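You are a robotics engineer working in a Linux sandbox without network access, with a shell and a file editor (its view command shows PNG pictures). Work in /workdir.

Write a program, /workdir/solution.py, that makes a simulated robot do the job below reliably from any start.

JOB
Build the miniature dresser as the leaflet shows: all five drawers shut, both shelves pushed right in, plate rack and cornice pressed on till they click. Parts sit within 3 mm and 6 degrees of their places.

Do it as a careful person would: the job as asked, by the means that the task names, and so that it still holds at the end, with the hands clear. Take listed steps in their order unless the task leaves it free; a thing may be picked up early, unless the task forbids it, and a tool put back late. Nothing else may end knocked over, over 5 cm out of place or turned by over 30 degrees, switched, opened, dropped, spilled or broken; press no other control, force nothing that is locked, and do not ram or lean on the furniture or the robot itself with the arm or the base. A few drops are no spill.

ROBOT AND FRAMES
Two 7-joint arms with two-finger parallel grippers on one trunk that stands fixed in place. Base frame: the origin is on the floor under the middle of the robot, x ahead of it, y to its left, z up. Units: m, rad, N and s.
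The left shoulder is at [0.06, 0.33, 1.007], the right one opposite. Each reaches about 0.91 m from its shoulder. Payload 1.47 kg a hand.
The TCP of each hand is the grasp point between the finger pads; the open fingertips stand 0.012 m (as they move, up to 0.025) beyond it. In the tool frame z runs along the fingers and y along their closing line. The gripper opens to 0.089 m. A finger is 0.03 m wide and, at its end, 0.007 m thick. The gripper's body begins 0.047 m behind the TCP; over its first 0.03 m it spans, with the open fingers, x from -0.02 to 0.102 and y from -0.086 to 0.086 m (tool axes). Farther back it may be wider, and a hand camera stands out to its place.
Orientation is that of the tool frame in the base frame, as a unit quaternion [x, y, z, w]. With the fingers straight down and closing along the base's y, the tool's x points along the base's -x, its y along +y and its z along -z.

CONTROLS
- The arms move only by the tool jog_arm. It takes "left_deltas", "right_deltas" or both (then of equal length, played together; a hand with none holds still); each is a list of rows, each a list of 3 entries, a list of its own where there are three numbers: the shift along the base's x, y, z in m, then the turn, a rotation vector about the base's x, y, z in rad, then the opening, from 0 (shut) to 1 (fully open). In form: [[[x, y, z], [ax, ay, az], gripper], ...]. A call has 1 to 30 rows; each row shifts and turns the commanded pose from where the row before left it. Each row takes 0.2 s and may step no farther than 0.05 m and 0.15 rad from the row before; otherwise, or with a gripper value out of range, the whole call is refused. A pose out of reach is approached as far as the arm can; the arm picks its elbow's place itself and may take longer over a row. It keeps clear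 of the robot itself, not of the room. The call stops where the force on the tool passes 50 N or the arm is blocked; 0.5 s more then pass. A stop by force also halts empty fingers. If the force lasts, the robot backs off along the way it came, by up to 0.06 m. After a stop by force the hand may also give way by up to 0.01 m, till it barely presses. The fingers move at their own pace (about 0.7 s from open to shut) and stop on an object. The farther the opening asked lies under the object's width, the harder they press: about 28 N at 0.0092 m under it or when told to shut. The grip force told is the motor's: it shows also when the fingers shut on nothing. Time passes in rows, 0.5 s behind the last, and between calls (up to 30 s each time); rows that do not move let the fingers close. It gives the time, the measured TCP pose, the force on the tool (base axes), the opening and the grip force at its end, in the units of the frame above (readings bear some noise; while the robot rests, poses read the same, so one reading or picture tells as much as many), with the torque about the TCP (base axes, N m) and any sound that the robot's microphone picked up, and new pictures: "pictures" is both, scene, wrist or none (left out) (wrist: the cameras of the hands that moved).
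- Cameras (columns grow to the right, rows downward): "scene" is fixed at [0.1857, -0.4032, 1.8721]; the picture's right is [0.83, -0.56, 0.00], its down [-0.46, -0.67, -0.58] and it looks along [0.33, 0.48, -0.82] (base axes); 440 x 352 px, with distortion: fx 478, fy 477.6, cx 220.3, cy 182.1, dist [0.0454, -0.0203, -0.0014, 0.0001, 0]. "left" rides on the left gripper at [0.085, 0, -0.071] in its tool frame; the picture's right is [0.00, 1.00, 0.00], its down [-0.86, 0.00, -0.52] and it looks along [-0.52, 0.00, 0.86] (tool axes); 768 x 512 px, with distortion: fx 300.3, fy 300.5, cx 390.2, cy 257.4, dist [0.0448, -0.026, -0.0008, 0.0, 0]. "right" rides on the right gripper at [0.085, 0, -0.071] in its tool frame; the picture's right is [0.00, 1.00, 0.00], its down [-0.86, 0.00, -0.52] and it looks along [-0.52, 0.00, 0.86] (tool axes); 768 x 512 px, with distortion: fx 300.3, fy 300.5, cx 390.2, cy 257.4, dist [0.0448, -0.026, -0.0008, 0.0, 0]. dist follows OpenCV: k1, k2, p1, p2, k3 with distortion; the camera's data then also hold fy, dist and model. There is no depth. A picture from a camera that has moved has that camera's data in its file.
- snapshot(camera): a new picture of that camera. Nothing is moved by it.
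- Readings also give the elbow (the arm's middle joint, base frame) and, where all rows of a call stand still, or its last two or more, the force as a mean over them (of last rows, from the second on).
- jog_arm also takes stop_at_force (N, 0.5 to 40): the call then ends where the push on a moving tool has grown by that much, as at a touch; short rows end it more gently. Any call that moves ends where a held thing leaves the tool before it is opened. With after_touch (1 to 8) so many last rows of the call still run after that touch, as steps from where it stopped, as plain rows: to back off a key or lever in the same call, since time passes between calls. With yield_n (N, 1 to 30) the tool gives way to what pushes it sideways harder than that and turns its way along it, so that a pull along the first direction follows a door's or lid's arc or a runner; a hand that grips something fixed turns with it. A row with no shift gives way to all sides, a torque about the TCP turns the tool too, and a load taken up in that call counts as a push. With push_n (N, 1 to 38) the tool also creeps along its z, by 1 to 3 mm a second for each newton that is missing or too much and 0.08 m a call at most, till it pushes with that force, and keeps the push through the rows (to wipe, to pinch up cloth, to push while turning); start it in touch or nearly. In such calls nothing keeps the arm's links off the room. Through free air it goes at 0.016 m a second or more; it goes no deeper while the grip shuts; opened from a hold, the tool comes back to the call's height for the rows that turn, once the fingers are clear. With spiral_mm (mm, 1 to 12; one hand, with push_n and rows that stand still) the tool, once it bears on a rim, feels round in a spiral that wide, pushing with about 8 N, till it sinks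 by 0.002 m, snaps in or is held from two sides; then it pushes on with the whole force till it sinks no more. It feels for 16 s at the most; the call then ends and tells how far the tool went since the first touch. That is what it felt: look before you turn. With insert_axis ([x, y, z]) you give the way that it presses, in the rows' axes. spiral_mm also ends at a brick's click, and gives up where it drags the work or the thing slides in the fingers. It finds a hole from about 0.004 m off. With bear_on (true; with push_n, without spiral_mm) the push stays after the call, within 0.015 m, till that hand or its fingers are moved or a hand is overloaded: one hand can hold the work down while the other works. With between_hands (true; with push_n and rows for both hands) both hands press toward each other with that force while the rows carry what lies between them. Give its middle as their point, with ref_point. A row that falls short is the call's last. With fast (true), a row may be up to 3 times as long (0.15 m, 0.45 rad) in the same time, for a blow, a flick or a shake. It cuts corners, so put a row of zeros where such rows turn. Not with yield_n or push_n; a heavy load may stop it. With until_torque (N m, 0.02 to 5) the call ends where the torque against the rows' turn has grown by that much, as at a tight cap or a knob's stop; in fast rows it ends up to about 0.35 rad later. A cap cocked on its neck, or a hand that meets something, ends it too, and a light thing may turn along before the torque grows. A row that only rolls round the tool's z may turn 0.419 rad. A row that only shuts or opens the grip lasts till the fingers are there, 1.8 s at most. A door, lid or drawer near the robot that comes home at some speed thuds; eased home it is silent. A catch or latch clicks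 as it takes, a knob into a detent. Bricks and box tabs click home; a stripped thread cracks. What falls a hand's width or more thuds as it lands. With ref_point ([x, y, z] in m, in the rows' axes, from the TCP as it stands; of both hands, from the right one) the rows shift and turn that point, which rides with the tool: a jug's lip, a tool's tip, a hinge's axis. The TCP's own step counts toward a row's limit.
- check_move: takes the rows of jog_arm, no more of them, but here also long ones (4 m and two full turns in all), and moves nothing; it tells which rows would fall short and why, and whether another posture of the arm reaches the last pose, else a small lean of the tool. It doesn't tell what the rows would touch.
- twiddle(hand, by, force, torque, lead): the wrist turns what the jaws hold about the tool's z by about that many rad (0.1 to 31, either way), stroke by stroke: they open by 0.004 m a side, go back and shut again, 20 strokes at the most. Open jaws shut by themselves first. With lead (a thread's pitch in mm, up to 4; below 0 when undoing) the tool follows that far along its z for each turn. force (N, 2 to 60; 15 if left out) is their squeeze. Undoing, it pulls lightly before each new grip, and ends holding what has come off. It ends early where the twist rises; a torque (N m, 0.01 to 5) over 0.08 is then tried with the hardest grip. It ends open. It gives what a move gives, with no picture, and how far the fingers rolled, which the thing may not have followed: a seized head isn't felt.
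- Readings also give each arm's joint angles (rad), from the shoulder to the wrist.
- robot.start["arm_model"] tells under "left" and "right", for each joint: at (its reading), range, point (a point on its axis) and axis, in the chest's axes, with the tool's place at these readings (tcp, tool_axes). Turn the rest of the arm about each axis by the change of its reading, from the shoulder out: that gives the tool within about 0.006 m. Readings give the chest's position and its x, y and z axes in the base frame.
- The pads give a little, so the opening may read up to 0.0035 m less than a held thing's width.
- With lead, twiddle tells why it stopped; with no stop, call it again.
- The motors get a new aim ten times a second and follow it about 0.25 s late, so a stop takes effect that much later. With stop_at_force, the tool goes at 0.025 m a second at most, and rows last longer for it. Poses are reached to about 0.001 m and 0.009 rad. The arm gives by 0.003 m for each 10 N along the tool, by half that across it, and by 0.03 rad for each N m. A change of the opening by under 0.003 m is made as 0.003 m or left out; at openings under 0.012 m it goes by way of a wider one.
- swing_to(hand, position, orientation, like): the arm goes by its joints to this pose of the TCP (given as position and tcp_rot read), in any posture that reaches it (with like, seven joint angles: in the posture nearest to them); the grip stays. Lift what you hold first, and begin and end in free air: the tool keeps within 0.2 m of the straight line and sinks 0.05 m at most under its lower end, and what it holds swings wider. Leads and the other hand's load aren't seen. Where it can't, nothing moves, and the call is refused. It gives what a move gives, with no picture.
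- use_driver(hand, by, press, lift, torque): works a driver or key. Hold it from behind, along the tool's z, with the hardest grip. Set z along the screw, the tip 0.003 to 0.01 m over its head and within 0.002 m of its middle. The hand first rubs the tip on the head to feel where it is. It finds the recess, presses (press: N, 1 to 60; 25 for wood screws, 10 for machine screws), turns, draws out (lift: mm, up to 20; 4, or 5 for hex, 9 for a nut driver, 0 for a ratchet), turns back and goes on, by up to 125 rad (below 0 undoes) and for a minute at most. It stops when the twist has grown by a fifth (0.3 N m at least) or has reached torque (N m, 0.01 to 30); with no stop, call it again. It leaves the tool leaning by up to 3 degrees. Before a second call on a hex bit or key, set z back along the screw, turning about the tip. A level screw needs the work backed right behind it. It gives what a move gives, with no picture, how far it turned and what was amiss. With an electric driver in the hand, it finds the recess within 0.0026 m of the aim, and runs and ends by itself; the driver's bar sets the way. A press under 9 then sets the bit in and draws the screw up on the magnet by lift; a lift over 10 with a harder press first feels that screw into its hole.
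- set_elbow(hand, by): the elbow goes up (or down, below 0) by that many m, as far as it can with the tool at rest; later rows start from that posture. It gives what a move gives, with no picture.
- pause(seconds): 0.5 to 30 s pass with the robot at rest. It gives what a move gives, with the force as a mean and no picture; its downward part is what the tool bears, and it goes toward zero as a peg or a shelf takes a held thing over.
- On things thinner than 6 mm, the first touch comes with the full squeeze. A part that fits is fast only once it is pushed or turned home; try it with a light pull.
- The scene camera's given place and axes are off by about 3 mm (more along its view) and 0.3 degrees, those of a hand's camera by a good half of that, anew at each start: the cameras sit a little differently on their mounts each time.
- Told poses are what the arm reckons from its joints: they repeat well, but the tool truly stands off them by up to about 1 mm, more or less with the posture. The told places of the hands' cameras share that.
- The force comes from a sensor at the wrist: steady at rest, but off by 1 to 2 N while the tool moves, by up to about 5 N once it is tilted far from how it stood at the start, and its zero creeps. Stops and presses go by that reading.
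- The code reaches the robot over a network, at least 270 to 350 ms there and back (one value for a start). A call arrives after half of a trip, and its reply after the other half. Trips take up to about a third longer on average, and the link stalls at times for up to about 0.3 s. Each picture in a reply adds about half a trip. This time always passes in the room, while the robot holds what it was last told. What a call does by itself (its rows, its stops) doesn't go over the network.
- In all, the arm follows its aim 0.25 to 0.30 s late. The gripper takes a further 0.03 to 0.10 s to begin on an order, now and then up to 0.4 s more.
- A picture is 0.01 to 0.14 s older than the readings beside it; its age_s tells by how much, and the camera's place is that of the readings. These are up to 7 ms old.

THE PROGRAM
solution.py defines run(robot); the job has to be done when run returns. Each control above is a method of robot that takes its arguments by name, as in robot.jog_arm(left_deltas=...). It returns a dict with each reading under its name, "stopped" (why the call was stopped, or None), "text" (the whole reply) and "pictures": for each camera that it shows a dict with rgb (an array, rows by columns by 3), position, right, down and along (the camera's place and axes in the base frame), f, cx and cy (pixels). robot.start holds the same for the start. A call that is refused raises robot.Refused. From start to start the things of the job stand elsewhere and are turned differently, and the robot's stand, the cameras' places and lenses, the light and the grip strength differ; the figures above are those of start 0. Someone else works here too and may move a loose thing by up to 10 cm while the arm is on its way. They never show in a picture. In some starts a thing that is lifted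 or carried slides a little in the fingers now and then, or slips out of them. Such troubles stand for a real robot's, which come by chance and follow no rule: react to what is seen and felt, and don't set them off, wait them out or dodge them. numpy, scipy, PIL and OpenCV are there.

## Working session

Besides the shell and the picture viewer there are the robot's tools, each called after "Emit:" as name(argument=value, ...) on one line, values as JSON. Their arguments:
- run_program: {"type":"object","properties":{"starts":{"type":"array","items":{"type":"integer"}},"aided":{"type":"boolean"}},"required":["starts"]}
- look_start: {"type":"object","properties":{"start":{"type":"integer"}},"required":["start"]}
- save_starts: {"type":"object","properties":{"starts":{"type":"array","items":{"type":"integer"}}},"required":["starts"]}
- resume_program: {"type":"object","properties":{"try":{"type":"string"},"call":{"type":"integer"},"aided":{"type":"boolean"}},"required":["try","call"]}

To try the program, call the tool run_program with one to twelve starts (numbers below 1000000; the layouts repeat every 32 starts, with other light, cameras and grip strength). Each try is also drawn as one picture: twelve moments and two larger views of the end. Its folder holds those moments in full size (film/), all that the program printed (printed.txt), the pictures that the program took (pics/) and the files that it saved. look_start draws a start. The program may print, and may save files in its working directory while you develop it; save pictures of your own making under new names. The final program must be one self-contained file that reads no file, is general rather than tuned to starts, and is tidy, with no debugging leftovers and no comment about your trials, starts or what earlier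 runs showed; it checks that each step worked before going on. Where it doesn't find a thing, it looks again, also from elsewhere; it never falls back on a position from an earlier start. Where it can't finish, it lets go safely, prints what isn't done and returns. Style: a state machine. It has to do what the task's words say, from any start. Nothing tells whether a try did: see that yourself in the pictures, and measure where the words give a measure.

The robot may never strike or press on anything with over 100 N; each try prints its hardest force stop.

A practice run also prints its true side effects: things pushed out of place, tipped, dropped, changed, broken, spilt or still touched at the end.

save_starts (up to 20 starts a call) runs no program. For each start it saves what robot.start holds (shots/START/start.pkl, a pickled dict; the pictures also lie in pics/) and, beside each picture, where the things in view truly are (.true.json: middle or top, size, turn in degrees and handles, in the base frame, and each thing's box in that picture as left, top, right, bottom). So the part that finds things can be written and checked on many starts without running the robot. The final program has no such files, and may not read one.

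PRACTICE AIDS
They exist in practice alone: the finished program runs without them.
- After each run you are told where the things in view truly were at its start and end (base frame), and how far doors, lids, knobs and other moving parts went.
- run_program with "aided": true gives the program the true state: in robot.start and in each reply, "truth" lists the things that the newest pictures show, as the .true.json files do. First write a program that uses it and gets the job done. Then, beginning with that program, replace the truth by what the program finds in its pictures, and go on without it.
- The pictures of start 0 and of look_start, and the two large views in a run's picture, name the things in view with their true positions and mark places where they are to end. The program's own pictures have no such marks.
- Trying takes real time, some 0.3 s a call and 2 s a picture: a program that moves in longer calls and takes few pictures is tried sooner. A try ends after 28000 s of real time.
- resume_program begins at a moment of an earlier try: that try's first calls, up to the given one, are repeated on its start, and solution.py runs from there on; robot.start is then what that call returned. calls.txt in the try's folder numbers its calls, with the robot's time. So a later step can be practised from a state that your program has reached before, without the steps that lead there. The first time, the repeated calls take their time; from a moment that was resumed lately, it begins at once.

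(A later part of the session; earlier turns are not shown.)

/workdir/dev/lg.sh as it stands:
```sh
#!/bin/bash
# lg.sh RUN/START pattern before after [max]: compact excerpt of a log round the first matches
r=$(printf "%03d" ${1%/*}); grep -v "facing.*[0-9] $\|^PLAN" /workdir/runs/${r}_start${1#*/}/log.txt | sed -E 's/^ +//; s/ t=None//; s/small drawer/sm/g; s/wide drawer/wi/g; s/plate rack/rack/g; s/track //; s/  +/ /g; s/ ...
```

Emit:
run_program(starts=[1,2,4,6,7,8,10,11,13,17,23,30], aided=true)

```text
start 1: the program ran to its end; ended at 1315 s after 532 calls; force stops 0; side effects: none; picture: runs/018_start1/film.png
truly, at the start (base frame, m): dresser base middle [0.571, -0.049, 0.765], turned 175.0 degrees; small dresser drawer middle [0.656, 0.344, 0.738], turned -143.0 degrees; small dresser drawer middle [0.649, 0.223, 0.738], turned 142.0 degrees; small dresser drawer middle [0.708, 0.071, 0.738], turned 110.0 degrees; wide dresser drawer middle [0.55, 0.236, 0.743], turned 159.0 degrees; wide dresser drawer middle [0.569, 0.141, 0.743], turned 114.0 degrees; dresser shelf middle [0.601, -0.165, 0.748], turned -90.0 degrees; dresser shelf middle [0.659, -0.165, 0.748], turned -90.0 degrees; plate rack middle [0.729, -0.092, 0.748], turned -76.0 degrees; dresser cornice middle [0.568, 0.051, 0.739], turned -174.0 degrees; eared end slat middle [0.626, -0.319, 0.744], turned -90.0 degrees; door lever middle [0.339, 0.522, 1.021], turned to -0.0 degrees (shut 0.0, open 40.0); eared end slat middle [0.626, -0.355, 0.744], turned -90.0 degrees; eared end slat middle [0.626, -0.391, 0.744], turned -90.0 degrees
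truly, at the end (base frame, m): dresser base middle [0.59, 0.049, 0.765], turned -124.0 degrees; small dresser drawer middle [0.563, 0.018, 0.782], turned -124.0 degrees; small dresser drawer middle [0.609, 0.085, 0.782], turned -124.0 degrees; small dresser drawer middle [0.586, 0.051, 0.782], turned -124.0 degrees; wide dresser drawer middle [0.569, 0.026, 0.757], turned -124.0 degrees; wide dresser drawer middle [0.603, 0.077, 0.757], turned -124.0 degrees; dresser shelf middle [0.597, 0.045, 0.836], turned -124.0 degrees; dresser shelf middle [0.596, 0.045, 0.864], turned -124.0 degrees; plate rack middle [0.597, 0.044, 0.845], turned -124.0 degrees; dresser cornice middle [0.595, 0.045, 0.9], turned -124.0 degrees; door lever middle [0.339, 0.522, 1.021], turned to -0.0 degrees (shut 0.0, open 40.0); door middle [0.05, 0.522, 0.999], turned to 0.0 degrees (shut 0.0, open 100.0)
truly, parts that move: door lever turns from 0 (shut) to 40 (open) degrees: -0 at the start, -0 to -0 on the way, -0 at the end; door turns from 0 (shut) to 100 (open) degrees: 0 at the start, 0 to 0 on the way, 0 at the end
DELIVER: the robot refused a move (it found no way there; nothing moved)
The dresser is built.
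done 9 cpu 431 calls 531 views 126

start 2: the program ran to its end; ended at 1323 s after 530 calls; force stops 0; side effects: none; picture: runs/018_start2/film.png
truly, at the start (base frame, m): dresser base middle [0.676, 0.045, 0.765], turned 6.0 degrees; small dresser drawer middle [0.679, 0.34, 0.738], turned -92.0 degrees; small dresser drawer middle [0.672, 0.231, 0.738], turned 153.0 degrees; small dresser drawer middle [0.728, 0.154, 0.738], turned 4.0 degrees; wide dresser drawer middle [0.588, 0.329, 0.743], turned -88.0 degrees; wide dresser drawer middle [0.6, 0.147, 0.743], turned -109.0 degrees; dresser shelf middle [0.601, -0.165, 0.748], turned -90.0 degrees; dresser shelf middle [0.659, -0.165, 0.748], turned -90.0 degrees; plate rack middle [0.74, -0.165, 0.787], turned -90.0 degrees; dresser cornice middle [0.551, -0.099, 0.739], turned -92.0 degrees; door lever middle [0.339, 0.522, 1.021], turned to -0.0 degrees (shut 0.0, open 40.0); eared end slat middle [0.626, -0.319, 0.744], turned -90.0 degrees; eared end slat middle [0.626, -0.355, 0.744], turned -90.0 degrees; eared end slat middle [0.626, -0.391, 0.744], turned -90.0 degrees
truly, at the end (base frame, m): dresser base middle [0.606, 0.089, 0.765], turned -124.0 degrees; small dresser drawer middle [0.58, 0.058, 0.782], turned -124.0 degrees; small dresser drawer middle [0.603, 0.091, 0.782], turned -124.0 degrees; small dresser drawer middle [0.626, 0.125, 0.782], turned -124.0 degrees; wide dresser drawer middle [0.586, 0.066, 0.757], turned -124.0 degrees; wide dresser drawer middle [0.62, 0.117, 0.757], turned -124.0 degrees; dresser shelf middle [0.613, 0.085, 0.836], turned -124.0 degrees; dresser shelf middle [0.613, 0.085, 0.864], turned -124.0 degrees; plate rack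 middle [0.614, 0.084, 0.845], turned -124.0 degrees; dresser cornice middle [0.612, 0.086, 0.9], turned -124.0 degrees; door middle [0.05, 0.522, 0.999], turned to 0.0 degrees (shut 0.0, open 100.0)
truly, parts that move: door lever turns from 0 (shut) to 40 (open) degrees: -0 at the start, -0 to -0 on the way, -0 at the end; door turns from 0 (shut) to 100 (open) degrees: 0 at the start, 0 to 0 on the way, 0 at the end
DELIVER: the robot refused a move (it found no way there; nothing moved)
FETCH: the plate rack has slipped out of the right hand
DELIVER: the robot refused a move (it found no way there; nothing moved)
The dresser is built.
done 9 cpu 409 calls 528 views 122

start 4: the program ran to its end; ended at 1234 s after 524 calls; force stops 0; side effects: none; picture: runs/018_start4/film.png
truly, at the start (base frame, m): dresser base middle [0.591, 0.026, 0.765], turned 10.0 degrees; small dresser drawer middle [0.683, 0.349, 0.738], turned 70.0 degrees; small dresser drawer middle [0.604, 0.139, 0.738], turned 122.0 degrees; small dresser drawer middle [0.694, 0.221, 0.738], turned 14.0 degrees; wide dresser drawer middle [0.559, 0.317, 0.743], turned 32.0 degrees; wide dresser drawer middle [0.598, 0.22, 0.743], turned -105.0 degrees; dresser shelf middle [0.601, -0.165, 0.748], turned -90.0 degrees; dresser shelf middle [0.659, -0.165, 0.748], turned -90.0 degrees; plate rack middle [0.754, -0.166, 0.764], turned -45.0 degrees; dresser cornice middle [0.52, -0.161, 0.739], turned 109.0 degrees; door lever middle [0.339, 0.522, 1.021], turned to -0.0 degrees (shut 0.0, open 40.0); eared end slat middle [0.626, -0.319, 0.744], turned -90.0 degrees; eared end slat middle [0.626, -0.355, 0.744], turned -90.0 degrees; eared end slat middle [0.626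, -0.391, 0.744], turned -90.0 degrees
truly, at the end (base frame, m): dresser base middle [0.589, 0.018, 0.765], turned -114.0 degrees; small dresser drawer middle [0.568, -0.017, 0.782], turned -114.0 degrees; small dresser drawer middle [0.602, 0.057, 0.782], turned -114.0 degrees; small dresser drawer middle [0.585, 0.02, 0.782], turned -114.0 degrees; wide dresser drawer middle [0.573, -0.008, 0.757], turned -114.0 degrees; wide dresser drawer middle [0.598, 0.048, 0.757], turned -114.0 degrees; dresser shelf middle [0.596, 0.015, 0.836], turned -114.0 degrees; dresser shelf middle [0.596, 0.015, 0.864], turned -114.0 degrees; plate rack middle [0.598, 0.014, 0.845], turned -114.0 degrees; dresser cornice middle [0.595, 0.016, 0.9], turned -114.0 degrees; door lever middle [0.339, 0.522, 1.021], turned to -0.0 degrees (shut 0.0, open 40.0); door middle [0.05, 0.522, 0.999], turned to 0.0 degrees (shut 0.0, open 100.0)
truly, parts that move: door lever turns from 0 (shut) to 40 (open) degrees: -0 at the start, -0 to -0 on the way, -0 at the end; door turns from 0 (shut) to 100 (open) degrees: 0 at the start, 0 to 0 on the way, 0 at the end
DELIVER: the plate rack doesn't go in
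DELIVER: the robot refused a move (it found no way there; nothing moved)
The dresser is built.
done 9 cpu 424 calls 518 views 117

start 6: the program ran to its end; ended at 1295 s after 516 calls; force stops 0; side effects: none; picture: runs/018_start6/film.png
truly, at the start (base frame, m): dresser base middle [0.617, 0.058, 0.765], turned -122.0 degrees; small dresser drawer middle [0.705, 0.42, 0.738], turned -92.0 degrees; small dresser drawer middle [0.669, 0.313, 0.738], turned -57.0 degrees; small dresser drawer middle [0.725, 0.151, 0.738], turned -155.0 degrees; wide dresser drawer middle [0.577, 0.341, 0.743], turned -96.0 degrees; wide dresser drawer middle [0.555, 0.205, 0.743], turned -122.0 degrees; dresser shelf middle [0.601, -0.115, 0.748], turned -90.0 degrees; dresser shelf middle [0.659, -0.115, 0.748], turned -90.0 degrees; plate rack middle [0.732, -0.169, 0.747], turned 85.0 degrees; dresser cornice middle [0.553, -0.125, 0.739], turned -92.0 degrees; door lever middle [0.339, 0.572, 1.021], turned to -0.0 degrees (shut 0.0, open 40.0); eared end slat middle [0.626, -0.269, 0.744], turned -90.0 degrees
truly, at the end (base frame, m): dresser base middle [0.633, 0.048, 0.765], turned -135.0 degrees; small dresser drawer middle [0.601, 0.022, 0.782], turned -135.0 degrees; small dresser drawer middle [0.629, 0.05, 0.782], turned -135.0 degrees; small dresser drawer middle [0.658, 0.08, 0.782], turned -135.0 degrees; wide dresser drawer middle [0.608, 0.029, 0.757], turned -135.0 degrees; wide dresser drawer middle [0.651, 0.072, 0.757], turned -135.0 degrees; dresser shelf middle [0.639, 0.042, 0.864], turned -135.0 degrees; dresser shelf middle [0.638, 0.042, 0.836], turned -135.0 degrees; plate rack middle [0.639, 0.041, 0.845], turned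 -135.0 degrees; dresser cornice middle [0.637, 0.043, 0.9], turned -135.0 degrees
truly, parts that move: door lever turns from 0 (shut) to 40 (open) degrees: -0 at the start, -0 to -0 on the way, -0 at the end
FETCH: the wide drawer isn't where it was
The dresser is built.
done 9 cpu 412 calls 516 views 116

start 7: the program ran to its end; ended at 1107 s after 466 calls; force stops 0; side effects: none; picture: runs/018_start7/film.png
truly, at the start (base frame, m): dresser base middle [0.633, 0.059, 0.765], turned 138.0 degrees; small dresser drawer middle [0.755, 0.353, 0.738], turned -54.0 degrees; small dresser drawer middle [0.743, 0.143, 0.738], turned -81.0 degrees; small dresser drawer middle [0.753, 0.244, 0.738], turned -75.0 degrees; wide dresser drawer middle [0.596, 0.346, 0.743], turned 16.0 degrees; wide dresser drawer middle [0.642, 0.191, 0.743], turned -162.0 degrees; dresser shelf middle [0.651, -0.115, 0.748], turned -90.0 degrees; dresser shelf middle [0.698, -0.115, 0.748], turned -87.0 degrees; plate rack middle [0.833, -0.184, 0.747], turned 176.0 degrees; dresser cornice middle [0.573, -0.112, 0.739], turned 95.0 degrees; door lever middle [0.389, 0.572, 1.021], turned to -0.0 degrees (shut 0.0, open 40.0)
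truly, at the end (base frame, m): dresser base middle [0.632, 0.054, 0.765], turned -115.0 degrees; small dresser drawer middle [0.611, 0.019, 0.782], turned -116.0 degrees; small dresser drawer middle [0.646, 0.092, 0.782], turned -115.0 degrees; small dresser drawer middle [0.628, 0.055, 0.782], turned -115.0 degrees; wide dresser drawer middle [0.615, 0.028, 0.757], turned -116.0 degrees; wide dresser drawer middle [0.641, 0.083, 0.757], turned -115.0 degrees; dresser shelf middle [0.639, 0.051, 0.836], turned -115.0 degrees; dresser shelf middle [0.639, 0.05, 0.864], turned -115.0 degrees; plate rack middle [0.641, 0.05, 0.845], turned -115.0 degrees; dresser cornice middle [0.638, 0.051, 0.9], turned -115.0 degrees; door middle [0.1, 0.572, 0.999], turned to 0.0 degrees (shut 0.0, open 100.0)
truly, parts that move: door lever turns from 0 (shut) to 40 (open) degrees: -0 at the start, -0 to -0 on the way, -0 at the end; door turns from 0 (shut) to 100 (open) degrees: 0 at the start, 0 to 0 on the way, 0 at the end
The dresser is built.
done 9 cpu 355 calls 466 views 107

start 8: the program ran to its end; ended at 1630 s after 567 calls; force stops 0; side effects: none; picture: runs/018_start8/film.png
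truly, at the start (base frame, m): dresser base middle [0.664, 0.06, 0.765], turned 133.0 degrees; small dresser drawer middle [0.697, 0.364, 0.738], turned 11.0 degrees; small dresser drawer middle [0.686, 0.292, 0.738], turned -95.0 degrees; small dresser drawer middle [0.638, 0.187, 0.738], turned 1.0 degrees; wide dresser drawer middle [0.615, 0.417, 0.743], turned -148.0 degrees; wide dresser drawer middle [0.556, 0.245, 0.743], turned -32.0 degrees; dresser shelf middle [0.601, -0.115, 0.748], turned -90.0 degrees; dresser shelf middle [0.659, -0.115, 0.748], turned -90.0 degrees; plate rack middle [0.837, -0.114, 0.746], turned 13.0 degrees; dresser cornice middle [0.525, -0.026, 0.739], turned -92.0 degrees
truly, at the end (base frame, m): dresser base middle [0.589, 0.054, 0.765], turned -124.0 degrees; small dresser drawer middle [0.562, 0.023, 0.782], turned -124.0 degrees; small dresser drawer middle [0.585, 0.056, 0.782], turned -124.0 degrees; small dresser drawer middle [0.608, 0.09, 0.782], turned -124.0 degrees; wide dresser drawer middle [0.568, 0.031, 0.757], turned -125.0 degrees; wide dresser drawer middle [0.602, 0.081, 0.757], turned -124.0 degrees; dresser shelf middle [0.596, 0.05, 0.836], turned -124.0 degrees; dresser shelf middle [0.62, 0.331, 0.732], turned -135.0 degrees; plate rack middle [0.596, 0.049, 0.845], turned -124.0 degrees; dresser cornice middle [0.701, 0.17, 0.739], turned -90.0 degrees; dresser leaflet middle [0.873, 0.164, 0.863], turned -90.0 degrees
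truly, parts that move: door turns from 0 (shut) to 100 (open) degrees: 0 at the start, 0 to 0 on the way, 0 at the end; door lever turns from 0 (shut) to 40 (open) degrees: -0 at the start, -0 to -0 on the way, -0 at the end
FETCH: the right hand didn't get hold of the plate rack
FETCH: the right hand didn't get hold of the plate rack
FETCH: the right arm was stopped (stopped (right hand): the arm was blocked (hand on the robot's body); the commanded pose is now the )
FETCH: the right arm was stopped (stopped (right hand): the arm was blocked (hand on the robot's body); the commanded pose is now the )
DELIVER: the robot refused a move (it found no way there; nothing moved)
DELIVER: the robot refused a move (it found no way there; nothing moved)
DELIVER: the robot refused a move (it found no way there; nothing moved)
DELIVER: the robot refused a move (it found no way there; nothing moved)
DELIVER: the robot refused a move (it found no way there; nothing moved)
FETCH: the left hand didn't get hold of the shelf
FETCH: no hand can take the shelf
FETCH: no hand can take the shelf
FETCH: no hand can take the shelf
FETCH: no hand can take the shelf
FETCH: no hand can take the shelf
FETCH: no hand can take the shelf
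FETCH: no hand can take the shelf
FETCH: no hand can take the shelf
done 7 cpu 587 calls 559 views 127

start 10: the program ran to its end; ended at 1423 s after 598 calls; force stops 0; side effects: none; picture: runs/018_start10/film.png
truly, at the start (base frame, m): dresser base middle [0.573, 0.029, 0.765], turned -20.0 degrees; small dresser drawer middle [0.787, 0.402, 0.738], turned 3.0 degrees; small dresser drawer middle [0.664, 0.3, 0.738], turned 7.0 degrees; small dresser drawer middle [0.668, 0.173, 0.738], turned -30.0 degrees; wide dresser drawer middle [0.557, 0.287, 0.743], turned -5.0 degrees; wide dresser drawer middle [0.548, 0.173, 0.743], turned 93.0 degrees; dresser shelf middle [0.601, -0.115, 0.748], turned -90.0 degrees; dresser shelf middle [0.656, -0.117, 0.748], turned -95.0 degrees; plate rack middle [0.893, -0.172, 0.744], turned -61.0 degrees; dresser cornice middle [0.524, -0.166, 0.739], turned -100.0 degrees
truly, at the end (base frame, m): dresser base middle [0.606, 0.049, 0.765], turned -125.0 degrees; small dresser drawer middle [0.579, 0.018, 0.782], turned -125.0 degrees; small dresser drawer middle [0.602, 0.051, 0.782], turned -125.0 degrees; small dresser drawer middle [0.626, 0.084, 0.782], turned -125.0 degrees; wide dresser drawer middle [0.62, 0.076, 0.757], turned -125.0 degrees; wide dresser drawer middle [0.585, 0.026, 0.757], turned -125.0 degrees; dresser shelf middle [0.612, 0.044, 0.864], turned -125.0 degrees; dresser shelf middle [0.612, 0.044, 0.836], turned -125.0 degrees; plate rack middle [0.613, 0.043, 0.845], turned -125.0 degrees; dresser cornice middle [0.611, 0.045, 0.9], turned -125.0 degrees
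FETCH: the small drawer isn't where it was
DELIVER: the shelf has slipped out of the right hand
DELIVER: the robot refused a move (it found no way there; nothing moved)
The dresser is built.
done 9 cpu 422 calls 597 views 146

start 11: the program ran to its end; ended at 1129 s after 365 calls; force stops 0; side effects: none; picture: runs/018_start11/film.png
truly, at the start (base frame, m): dresser base middle [0.758, 0.485, 0.765], turned -167.0 degrees; small dresser drawer middle [0.648, 0.353, 0.738], turned -90.0 degrees; small dresser drawer middle [0.718, 0.318, 0.738], turned -40.0 degrees; small dresser drawer middle [0.57, 0.22, 0.738], turned 93.0 degrees; wide dresser drawer middle [0.568, 0.309, 0.743], turned -27.0 degrees; wide dresser drawer middle [0.654, 0.104, 0.743], turned 107.0 degrees; dresser shelf middle [0.601, -0.065, 0.748], turned -90.0 degrees; dresser shelf middle [0.644, -0.063, 0.748], turned -89.0 degrees; plate rack middle [0.829, -0.066, 0.747], turned 36.0 degrees; dresser cornice middle [0.529, -0.146, 0.739], turned -89.0 degrees; door lever middle [0.339, 0.622, 1.021], turned to -0.0 degrees (shut 0.0, open 40.0); door middle [0.05, 0.622, 0.999], turned to 0.0 degrees (shut 0.0, open 100.0); eared end slat middle [0.626, -0.219, 0.744], turned -90.0 degrees
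truly, at the end (base frame, m): dresser base middle [0.586, 0.074, 0.765], turned -124.0 degrees; small dresser drawer middle [0.605, 0.11, 0.782], turned -124.0 degrees; wide dresser drawer middle [0.599, 0.102, 0.757], turned -124.0 degrees; wide dresser drawer middle [0.565, 0.051, 0.757], turned -124.0 degrees; dresser shelf middle [0.601, -0.065, 0.748], turned -90.0 degrees; dresser shelf middle [0.644, -0.063, 0.748], turned -89.0 degrees; plate rack middle [0.829, -0.066, 0.747], turned 36.0 degrees; dresser cornice middle [0.529, -0.146, 0.739], turned -89.0 degrees
truly, parts that move: door lever turns from 0 (shut) to 40 (open) degrees: -0 at the start, -0 to -0 on the way, -0 at the end; door turns from 0 (shut) to 100 (open) degrees: 0 at the start, 0 to 0 on the way, 0 at the end
FETCH: the small drawer isn't where it was
FETCH: no hand can take the plate rack
FETCH: no hand can take the plate rack
FETCH: no hand can take the plate rack
FETCH: no hand can take the plate rack
FETCH: no hand can take the plate rack
FETCH: no hand can take the plate rack
FETCH: no hand can take the plate rack
FETCH: no hand can take the plate rack
FETCH: no hand can take the plate rack
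FETCH: no hand can take the plate rack
FETCH: no hand can take the plate rack
FETCH: no hand can take the plate rack
FETCH: no hand can take the plate rack
FETCH: no hand can take the plate rack
FETCH: no hand can take the plate rack
FETCH: no hand can take the plate rack
FETCH: no hand can take the plate rack
FETCH: no hand can take the plate rack
Not done: plate rack, lower shelf, upper shelf, cornice
done 5 cpu 466 calls 365 views 101

start 13: the program ran to its end; ended at 1348 s after 562 calls; force stops 0; side effects: none; picture: runs/018_start13/film.png
truly, at the start (base frame, m): dresser base middle [0.664, -0.011, 0.765], turned -72.0 degrees; small dresser drawer middle [0.77, 0.392, 0.738], turned -86.0 degrees; small dresser drawer middle [0.749, 0.223, 0.738], turned 179.0 degrees; small dresser drawer middle [0.684, 0.166, 0.738], turned 11.0 degrees; wide dresser drawer middle [0.616, 0.263, 0.743], turned 157.0 degrees; wide dresser drawer middle [0.618, 0.126, 0.743], turned -93.0 degrees; dresser shelf middle [0.659, -0.167, 0.748], turned -92.0 degrees; dresser shelf middle [0.709, -0.165, 0.748], turned -90.0 degrees; plate rack middle [0.78, 0.039, 0.744], turned -91.0 degrees; dresser cornice middle [0.573, -0.03, 0.739], turned 85.0 degrees; door lever middle [0.389, 0.522, 1.021], turned to -0.0 degrees (shut 0.0, open 40.0); door middle [0.1, 0.522, 0.999], turned to 0.0 degrees (shut 0.0, open 100.0)
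truly, at the end (base frame, m): dresser base middle [0.632, 0.033, 0.765], turned -123.0 degrees; small dresser drawer middle [0.606, 0.001, 0.782], turned -124.0 degrees; small dresser drawer middle [0.628, 0.035, 0.782], turned -123.0 degrees; small dresser drawer middle [0.65, 0.069, 0.782], turned -123.0 degrees; wide dresser drawer middle [0.645, 0.06, 0.757], turned -123.0 degrees; wide dresser drawer middle [0.611, 0.009, 0.757], turned -124.0 degrees; dresser shelf middle [0.638, 0.028, 0.836], turned -123.0 degrees; dresser shelf middle [0.638, 0.028, 0.864], turned -123.0 degrees; plate rack middle [0.639, 0.027, 0.845], turned -123.0 degrees; dresser cornice middle [0.637, 0.029, 0.9], turned -123.0 degrees; door middle [0.1, 0.522, 0.999], turned to 0.0 degrees (shut 0.0, open 100.0)
truly, parts that move: door lever turns from 0 (shut) to 40 (open) degrees: -0 at the start, -0 to -0 on the way, -0 at the end; door turns from 0 (shut) to 100 (open) degrees: 0 at the start, 0 to 0 on the way, 0 at the end
DELIVER: the robot refused a move (it found no way there; nothing moved)
DELIVER: the robot refused a move (it found no way there; nothing moved)
The dresser is built.
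done 9 cpu 394 calls 560 views 130

start 17: the program ran to its end; ended at 1292 s after 524 calls; force stops 0; side effects: none; picture: runs/018_start17/film.png
truly, at the start (base frame, m): dresser base middle [0.696, 0.14, 0.765], turned 12.0 degrees; small dresser drawer middle [0.852, 0.442, 0.738], turned 48.0 degrees; small dresser drawer middle [0.746, 0.365, 0.738], turned -114.0 degrees; small dresser drawer middle [0.712, 0.241, 0.738], turned -130.0 degrees; wide dresser drawer middle [0.635, 0.404, 0.743], turned 98.0 degrees; wide dresser drawer middle [0.597, 0.27, 0.743], turned 103.0 degrees; dresser shelf middle [0.651, -0.065, 0.748], turned -90.0 degrees; dresser shelf middle [0.697, -0.066, 0.748], turned -91.0 degrees; plate rack middle [0.826, -0.119, 0.747], turned 29.0 degrees; dresser cornice middle [0.594, -0.098, 0.739], turned -82.0 degrees; door lever middle [0.389, 0.622, 1.021], turned to -0.0 degrees (shut 0.0, open 40.0); eared end slat middle [0.676, -0.219, 0.744], turned -90.0 degrees; eared end slat middle [0.676, -0.255, 0.744], turned -90.0 degrees; eared end slat middle [0.676, -0.291, 0.744], turned -90.0 degrees; door middle [0.1, 0.622, 0.999], turned to 0.0 degrees (shut 0.0, open 100.0)
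truly, at the end (base frame, m): dresser base middle [0.633, 0.07, 0.765], turned -124.0 degrees; small dresser drawer middle [0.607, 0.039, 0.782], turned -124.0 degrees; small dresser drawer middle [0.63, 0.073, 0.782], turned -124.0 degrees; small dresser drawer middle [0.653, 0.106, 0.782], turned -124.0 degrees; wide dresser drawer middle [0.613, 0.047, 0.757], turned -124.0 degrees; wide dresser drawer middle [0.647, 0.098, 0.757], turned -124.0 degrees; dresser shelf middle [0.64, 0.066, 0.836], turned -124.0 degrees; dresser shelf middle [0.641, 0.066, 0.864], turned -124.0 degrees; plate rack middle [0.641, 0.065, 0.845], turned -124.0 degrees; dresser cornice middle [0.639, 0.067, 0.9], turned -124.0 degrees
truly, parts that move: door lever turns from 0 (shut) to 40 (open) degrees: -0 at the start, -0 to -0 on the way, -0 at the end; door turns from 0 (shut) to 100 (open) degrees: 0 at the start, 0 to 0 on the way, 0 at the end
DELIVER: the robot refused a move (it found no way there; nothing moved)
DELIVER: the robot refused a move (it found no way there; nothing moved)
DELIVER: the robot refused a move (it found no way there; nothing moved)
DELIVER: the robot refused a move (it found no way there; nothing moved)
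The dresser is built.
done 9 cpu 388 calls 520 views 115

start 23: the program ran to its end; ended at 767 s after 287 calls; force stops 0; side effects: none; picture: runs/018_start23/film.png
truly, at the start (base frame, m): dresser base middle [0.7, -0.012, 0.765], turned -93.0 degrees; small dresser drawer middle [0.58, 0.277, 0.738], turned 31.0 degrees; small dresser drawer middle [0.69, 0.24, 0.738], turned -97.0 degrees; small dresser drawer middle [0.629, 0.07, 0.738], turned -92.0 degrees; wide dresser drawer middle [0.545, 0.197, 0.743], turned 104.0 degrees; wide dresser drawer middle [0.549, 0.092, 0.743], turned -166.0 degrees; dresser shelf middle [0.596, -0.165, 0.748], turned -97.0 degrees; dresser shelf middle [0.659, -0.165, 0.748], turned -90.0 degrees; plate rack middle [0.712, -0.248, 0.749], turned -147.0 degrees; dresser cornice middle [0.552, 0.004, 0.739], turned 174.0 degrees
truly, at the end (base frame, m): dresser base middle [0.595, 0.117, 0.765], turned -125.0 degrees; small dresser drawer middle [0.633, 0.056, 0.738], turned 53.0 degrees; small dresser drawer middle [0.69, 0.24, 0.738], turned -97.0 degrees; small dresser drawer middle [0.615, 0.153, 0.782], turned -125.0 degrees; wide dresser drawer middle [0.609, 0.145, 0.757], turned -125.0 degrees; wide dresser drawer middle [0.574, 0.095, 0.757], turned -125.0 degrees; dresser shelf middle [0.596, -0.165, 0.748], turned -97.0 degrees; dresser shelf middle [0.659, -0.165, 0.748], turned -90.0 degrees; plate rack middle [0.712, -0.248, 0.749], turned -147.0 degrees; dresser cornice middle [0.552, 0.004, 0.739], turned 174.0 degrees; door lever middle [0.339, 0.522, 1.021], turned to -0.0 degrees (shut 0.0, open 40.0); door middle [0.05, 0.522, 0.999], turned to -0.0 degrees (shut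 0.0, open 100.0)
truly, parts that move: door turns from 0 (shut) to 100 (open) degrees: 0 at the start, 0 to 0 on the way, -0 at the end; door lever turns from 0 (shut) to 40 (open) degrees: -0 at the start, -0 to -0 on the way, -0 at the end
DELIVER: the small drawer has slipped out of the left hand
FETCH: the base isn't where it was
FETCH: the wide drawer doesn't show in the left hand
DELIVER: the wide drawer has slipped out of the left hand
SURVEY: the left arm was stopped (stopped (left hand): the arm was blocked; the commanded pose is now the measured one)
Not done: middle small drawer, right small drawer, plate rack, lower shelf, upper shelf, cornice
done 3 cpu 302 calls 287 views 67

start 30: the program ran to its end; ended at 1288 s after 539 calls; force stops 0; side effects: none; picture: runs/018_start30/film.png
truly, at the start (base frame, m): dresser base middle [0.629, -0.004, 0.765], turned 61.0 degrees; small dresser drawer middle [0.696, 0.329, 0.738], turned -13.0 degrees; small dresser drawer middle [0.712, 0.211, 0.738], turned -77.0 degrees; small dresser drawer middle [0.705, 0.139, 0.738], turned 174.0 degrees; wide dresser drawer middle [0.566, 0.266, 0.743], turned 168.0 degrees; wide dresser drawer middle [0.563, 0.163, 0.743], turned -77.0 degrees; dresser shelf middle [0.594, -0.165, 0.748], turned -94.0 degrees; dresser shelf middle [0.659, -0.165, 0.748], turned -90.0 degrees; plate rack middle [0.737, -0.009, 0.781], turned -101.0 degrees; dresser cornice middle [0.524, -0.152, 0.739], turned -93.0 degrees; door lever middle [0.339, 0.522, 1.021], turned to -0.0 degrees (shut 0.0, open 40.0); eared end slat middle [0.626, -0.319, 0.744], turned -90.0 degrees; eared end slat middle [0.626, -0.355, 0.744], turned -90.0 degrees; eared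 end slat middle [0.626, -0.391, 0.744], turned -90.0 degrees; eared end slat middle [0.74, -0.319, 0.744], turned -90.0 degrees
truly, at the end (base frame, m): dresser base middle [0.594, 0.036, 0.765], turned -120.0 degrees; small dresser drawer middle [0.571, 0.002, 0.782], turned -120.0 degrees; small dresser drawer middle [0.591, 0.037, 0.782], turned -120.0 degrees; small dresser drawer middle [0.611, 0.073, 0.782], turned -120.0 degrees; wide dresser drawer middle [0.606, 0.064, 0.757], turned -120.0 degrees; wide dresser drawer middle [0.575, 0.011, 0.757], turned -120.0 degrees; dresser shelf middle [0.601, 0.032, 0.836], turned -120.0 degrees; dresser shelf middle [0.601, 0.031, 0.864], turned -120.0 degrees; plate rack middle [0.603, 0.031, 0.845], turned -120.0 degrees; dresser cornice middle [0.6, 0.032, 0.9], turned -120.0 degrees; door lever middle [0.339, 0.522, 1.021], turned to -0.0 degrees (shut 0.0, open 40.0); door middle [0.05, 0.522, 0.999], turned to 0.0 degrees (shut 0.0, open 100.0)
truly, parts that move: door lever turns from 0 (shut) to 40 (open) degrees: -0 at the start, -0 to -0 on the way, -0 at the end; door turns from 0 (shut) to 100 (open) degrees: 0 at the start, 0 to 0 on the way, 0 at the end
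DELIVER: the base has slipped out of the left hand
DELIVER: the small drawer has slipped out of the left hand
DELIVER: the robot refused a move (it found no way there; nothing moved)
DELIVER: the robot refused a move (it found no way there; nothing moved)
DELIVER: the robot refused a move (it found no way there; nothing moved)
DELIVER: the robot refused a move (it found no way there; nothing moved)
The dresser is built.
done 9 cpu 382 calls 534 views 124
```

```bash
cd /workdir; cp -r src /tmp/src_018; ls runs/018_start8 | grep -v "^[sv][0-9]"; grep -v "lose\|built" /tmp/s1.txt | cut -c1-150 | uniq -c | cut -c5-; W=175 dev/lg.sh 18/23 "base isn't" 32 45
```

```text
calls.txt
film
film.png
log.txt
pics
printed.txt
solution.py
  1 17 9 cpu 189 t 792 ba>L wiL wiL smL smL sm>L smL plR+ shR+ shR+ coR
  1 22 9 cpu 645 t 906 co>L ba>L wi>L ba>L wiL wiL sm>L smL smL sm>L smL plR+ shR+ shR+ coL
  1 10 9 cpu 180 t 826 ba>L wiL ba>L wiL wiL smL smL sm>L smL plR shR+ shR+ coR
  1 4 9 cpu 225 t 769 ba>L wiL wiL smL smL smL plR shR+ shR+ coL
  1 0 9 cpu 242 t 732 ba>L wiL wiL smL sm>L smL smL plR shR+ shR+ coL
  1 1 9 cpu 533 t 833 wi>L co>L ba>L wiL wiL smL smL smL plL shR+ shR+ coL
  1 2 9 cpu 289 t 789 wi>R ba>L wiL wiL smL smL smL plR shR+ shR+ coL
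  1 3 9 cpu 270 t 807 ba>L wiL wi>L wiL sm>L smL smL smL plL shR+ shR+ coL
  1 5 9 cpu 289 t 813 wi>L ba>L wiL wiL smL smL smL plR+ shR+ shR+ coL
  1 6 9 cpu 297 t 774 ba>L wiL wiL smL smL smL plR+ shR+ shR+ coL
  1 7 9 cpu 114 t 737 ba>L wiL wiL smL smL smL plR shR+ shR+ coR
  1 9 9 cpu 144 t 850 wi>L ba>L wiL wiL NOBRACE sm>L sm>L smL smL smL plL shR+ shR+ coR
  1 11 9 cpu 116 t 844 sm>L ba>L wiL ba>L wiL wiL smL smL smL plR+ shR+ shR+ coL
  1 12 9 cpu 97 t 776 ba>R wiL wiL smL smL smL plR shR+ shR+ coL
  1 13 9 cpu 106 t 846 wi>L co>R+ ba>L wiL wiL smL sm>L smL smL plR shR+ shR+ coL+
  1 14 9 cpu 92 t 763 co? wi>L ba>L wiL wiL smL smL smL plL shR+ shR+ coL
  1 15 9 cpu 105 t 796 sm>L ba>R wiL wiL smL smL smL plR+ shR+ shR+ coL
  1 16 9 cpu 99 t 853 wi>L ba>L wiL wiL sm>L smL sm>L smL smL plR shR+ shR+ coL
  1 18 9 cpu 67 t 755 ba>L wiL wiL smL smL smL plR shR+ shR+ coL
ORIENT None call 0 t=0 cpu 0
SURVEY None call 0 t=0 cpu 1
found [('sm', '(0.579 0.277 0.739 y31 t0)', 360), ('rack', '(0.712 -0.248 0.750 y-147 t90)', 204), ('shelf', '(0.595 -0.165 0.750 y-97 t1)', 360), ('wi', '(0.544 0.197 0.744 y
FETCH left wi call 15 cpu 46
move sm l c2.8 pick 0,37,4.71,0 g[ 0. 20. 30.] o53 table (0.652 0.379 0.731 y-135 t0) o53
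v8 sm [0.5 1.2 -0.1|0 0 -0.1] r1.26
v8 cornice [-1.1 0.1 -0.6|0 0 -0.1] r1.21
v8 wi [-1.2 0.2 -0.2|0 0 0] r1.24
closed 37.2 (37.2..37.2) [05 0.08 01]
v9 sm left [0 -0.4 0.5|-0.1 0 0] r1.23
DELIVER left wi call 24 cpu 54
move sm l c1.5 pick - g[-0. 20. 30.] o47 table (0.652 0.379 0.731 y-135 t0) o53
call 25 jog_arm STOP stopped in row 15 (left hand): the held thing left the tool; the commanded pose is now the measured one [] {} [([0.1, 0.4, -0.1], 0.0), ([0.2, -0.2, -0.3]
LOSE sm (0.651 0.379 0.770 y-135 t0) v 9
TROUBLE the sm has slipped out of the left hand call 25 v 9
RECOVER left wi call 25 t=87.5 cpu 54
SURVEY left wi call 25 t=87.5 cpu 54
found [('sm', '(0.664 0.361 0.739 y-134 t0)', 360)]
FETCH left wi call 31 cpu 56
move wi l c3.7 pick 0,58,4.71,3.14 g[ 0. 20. 30.] o74 table (0.547 0.379 0.731 y-135 t0) o74
v12 wi [0.3 -0.2 -0.6|0 0 0] r1.16
closed 57.6 (57.7..57.7) [01 0.06 0.01]
v13 wi left [0 0 0.2|-0.1 0 0.1] r1.02
DELIVER left wi call 40 cpu 71
move wi l c3.1 pick - g[ 0. 19. 30.] o68 table (0.547 0.379 0.731 y-135 t0) o74
v14 wi left [0 0 -0.1|-0.2 0 0] r1.11
v15 wi [0.2 0 -0.8|-0.1 0 0] r1.21
FETCH left wi call 47 cpu 73
move base r c1.0 pick 1,51,4.19,3.14 g[ 3. 0. 72.] o67 table (0.680 0.080 0.731 y-125 t0) o67
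v16 base FAILED [0 0 0|0 0 0] r0.01 TRUTH off 51mm yaw -5 tilt 0
LOSE base (0.700 012 0.731 y-93 t0) v 16
TROUBLE the base isn't where it was call 50 v 16
RECOVER left wi call 50 cpu 81
SURVEY left wi call 50 cpu 81
found [('base', '(0.652 0.010 0.766 y-87 t0)', 172)]
FETCH left wi call 57 cpu 88
move base r c1.4 pick 1,51,4.19,0 g[ 3. 0. 72.] o67 table (0.680 0.080 0.731 y-125 t0) o67
v19 base [0 0.6 0.4|-0.1 0 0.1] r1.23
v19 cornice [0.2 0.1 0.6|0 0 0.2] r1.22
closed 50.8 (51.0..51.0) [ 0.09 -0.14 0.16]
v20 base right [-0.6 0 -0.2|0 -0.1 0.1] r1.24
DELIVER left wi call 67 cpu 96
move base r c0.1 pick - g[ 3. -0. 72.] o61 table (0.680 0.080 0.731 y-125 t0) o67
v21 base right [-0.2 0 -0.3|0 0.2 0] r1.23
v22 base [0.2 -0.2 0.4|-0.1 0 0.1] r1.24
FETCH left wi call 74 cpu 98
move wi l c5.6 pick 0,58,4.97,3.14 g[ 0. -4. 33.] o74 slot left 21 o74
v23 wi [0.1 -1.0 -0.5|0 0 -0.1] r1.20
v23 sm [1.0 0 -0.3|0.1 0 0] r1.22
closed 57.6 (57.7..57.7) [-0.36 -0.3 0.02]
v24 wi left [0.1 0.6 -0.2|-0.3 -0.1 0] r1.15
DELIVER left wi call 83 cpu 105
move wi l c2.6 pick - g[-0. -5. 33.] o68 slot left 21 o74
v25 wi left [0 -0.3 0.1|-0.2 0 0] r1.19
v25 base [0.6 0.8 -0.9|0.1 -0.1 -0.3] r1.17
measure v25 [0.4 -71.5 20.6|-0.3 0.4 0.1] left 71.6 aside 20.6 ang 0.5 dresser [0.6 0.9 -0.9|0.1 -0.1 -0.3]
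tips right c2.7 [-0.5 -0.29 -0.82] [-12.55 8.3 92.74]
v26 base [-0.5 -0.4 1.6|0 0.1 0.4] r1.20
bear 9 right calls 3 df [-1.6 -1.2 8.8] moved [-0.1 -0.3 -1.9] aim [-2.08 -0.82 -7.96]
v27 wi left [0 0.3 0|0.9 0 0] r1.19
v27 base [0.6 0.3 -1.8|-0.2 0 -0.2] r1.13
measure v27 [-0.2 -50.5 1.1|1.0 -0.1 -0.1] left 51.0 aside 1.8 ang 1.0 dresser [0.6 0.3 -1.8|-0.3 0 -0.2]
v28 wi left [0 -0.1 0.1|-0.1 0 0] r1.17
v28 base [-0.1 0.3 0|0.5 0 -0.3] r1.13
measure v28 [0.4 -51.1 0.6|-0.8 0.3 0.1] left 51.2 aside 0.5 ang 0.8 dresser [-0.1 0.4 0|0.5 0 -0.3]
touch 10 False moved 7.8 short 0.7 [ 0.4 -0.1 -0.6]
v29 wi left [0 -0.1 0|-0.5 0 0] r1.16
v29 base [0 0.1 0.3|-0.2 0 -0.1] r1.19
measure v29 [0 -38.0 0.4|-0.5 -0.1 0.3] left 38.2 aside 0.3 ang 0.6 dresser [0 0.1 0.3|-0.1 0 -0.1]
touch 14 False moved 17.2 short 0.7 [ 0.8 0.3 -0.6]
lead_in True [[0.8, 0.3, -0.6], [-1.7, -1.9, 8.6]]
relax right 1 [ 0.2 -0.5 0.5]
SEAT left wi call 108 t=298.5 cpu 111
tips left c1.0 [ 0. 0.71 -0.71] [-30.75 -49.36 37.32]
v30 base [0.2 -0.2 -1.0|0.2 -0.1 0.6] r1.11
touch 14 False moved 30.7 short 0.4 [ 1.5 0.2 -0.8]
CHECK left wi call 115 t=314.2 cpu 112
```

```bash
cd /workdir; ls; ls runs | tail -30; wc -l src/*.py; cat dev/lg.sh; cat /tmp/s1.txt | tail -40
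```

```text
__pycache__
dev
pics
runs
shots
solution.py
src
start0
012_start0
013_start0
014_start0
015_start0
016_start0
016_start1
016_start2
016_start3
016_start5
016_start6
017_start0
017_start1
017_start2
017_start3
017_start5
017_start6
017_start7
017_start8
018_start1
018_start10
018_start11
018_start13
018_start17
018_start2
018_start23
018_start30
018_start4
018_start6
018_start7
018_start8
   113 src/10_math.py
   114 src/20_shape.py
    76 src/25_blocks.py
   225 src/30_fit.py
   164 src/35_find.py
   104 src/40_arm.py
    48 src/45_hand.py
   197 src/48_parts.py
   138 src/60_rig.py
   139 src/65_plan.py
   186 src/70_work.py
   272 src/75_see.py
   414 src/80_choose.py
   358 src/85_handle.py
   212 src/90_run.py
  2760 total
#!/bin/bash
# lg.sh RUN/START pattern before after [max]: compact excerpt of a log round the first matches
r=$(printf "%03d" ${1%/*}); grep -v "facing.*[0-9] $\|^PLAN" /workdir/runs/${r}_start${1#*/}/log.txt | sed -E 's/^ +//; s/ t=None//; s/small drawer/sm/g; s/wide drawer/wi/g; s/plate rack/rack/g; s/track //; s/  +/ /g; s/-0\.0/0/g; s/0\.0([] |])/0\1/g' | grep -m ${5:-1} -B$3 -A$4 -E "$2" | cut -c1-${W:-150}
The dresser is built.
17 9 cpu 189 t 792 ba>L wiL wiL smL smL sm>L smL plR+ shR+ shR+ coR
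The dresser is built.
22 9 cpu 645 t 906 co>L ba>L wi>L ba>L wiL wiL sm>L smL smL sm>L smL plR+ shR+ shR+ coL
The dresser is built.
10 9 cpu 180 t 826 ba>L wiL ba>L wiL wiL smL smL sm>L smL plR shR+ shR+ coR
The dresser is built.
4 9 cpu 225 t 769 ba>L wiL wiL smL smL smL plR shR+ shR+ coL
The dresser is built.
0 9 cpu 242 t 732 ba>L wiL wiL smL sm>L smL smL plR shR+ shR+ coL
The dresser is built.
1 9 cpu 533 t 833 wi>L co>L ba>L wiL wiL smL smL smL plL shR+ shR+ coL
The dresser is built.
2 9 cpu 289 t 789 wi>R ba>L wiL wiL smL smL smL plR shR+ shR+ coL
The dresser is built.
3 9 cpu 270 t 807 ba>L wiL wi>L wiL sm>L smL smL smL plL shR+ shR+ coL
The dresser is built.
5 9 cpu 289 t 813 wi>L ba>L wiL wiL smL smL smL plR+ shR+ shR+ coL
The dresser is built.
6 9 cpu 297 t 774 ba>L wiL wiL smL smL smL plR+ shR+ shR+ coL
The dresser is built.
7 9 cpu 114 t 737 ba>L wiL wiL smL smL smL plR shR+ shR+ coR
The dresser is built.
9 9 cpu 144 t 850 wi>L ba>L wiL wiL NOBRACE sm>L sm>L smL smL smL plL shR+ shR+ coR
The dresser is built.
11 9 cpu 116 t 844 sm>L ba>L wiL ba>L wiL wiL smL smL smL plR+ shR+ shR+ coL
The dresser is built.
12 9 cpu 97 t 776 ba>R wiL wiL smL smL smL plR shR+ shR+ coL
The dresser is built.
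13 9 cpu 106 t 846 wi>L co>R+ ba>L wiL wiL smL sm>L smL smL plR shR+ shR+ coL+
The dresser is built.
14 9 cpu 92 t 763 co? wi>L ba>L wiL wiL smL smL smL plL shR+ shR+ coL
The dresser is built.
15 9 cpu 105 t 796 sm>L ba>R wiL wiL smL smL smL plR+ shR+ shR+ coL
The dresser is built.
16 9 cpu 99 t 853 wi>L ba>L wiL wiL sm>L smL sm>L smL smL plR shR+ shR+ coL
The dresser is built.
18 9 cpu 67 t 755 ba>L wiL wiL smL smL smL plR shR+ shR+ coL
```

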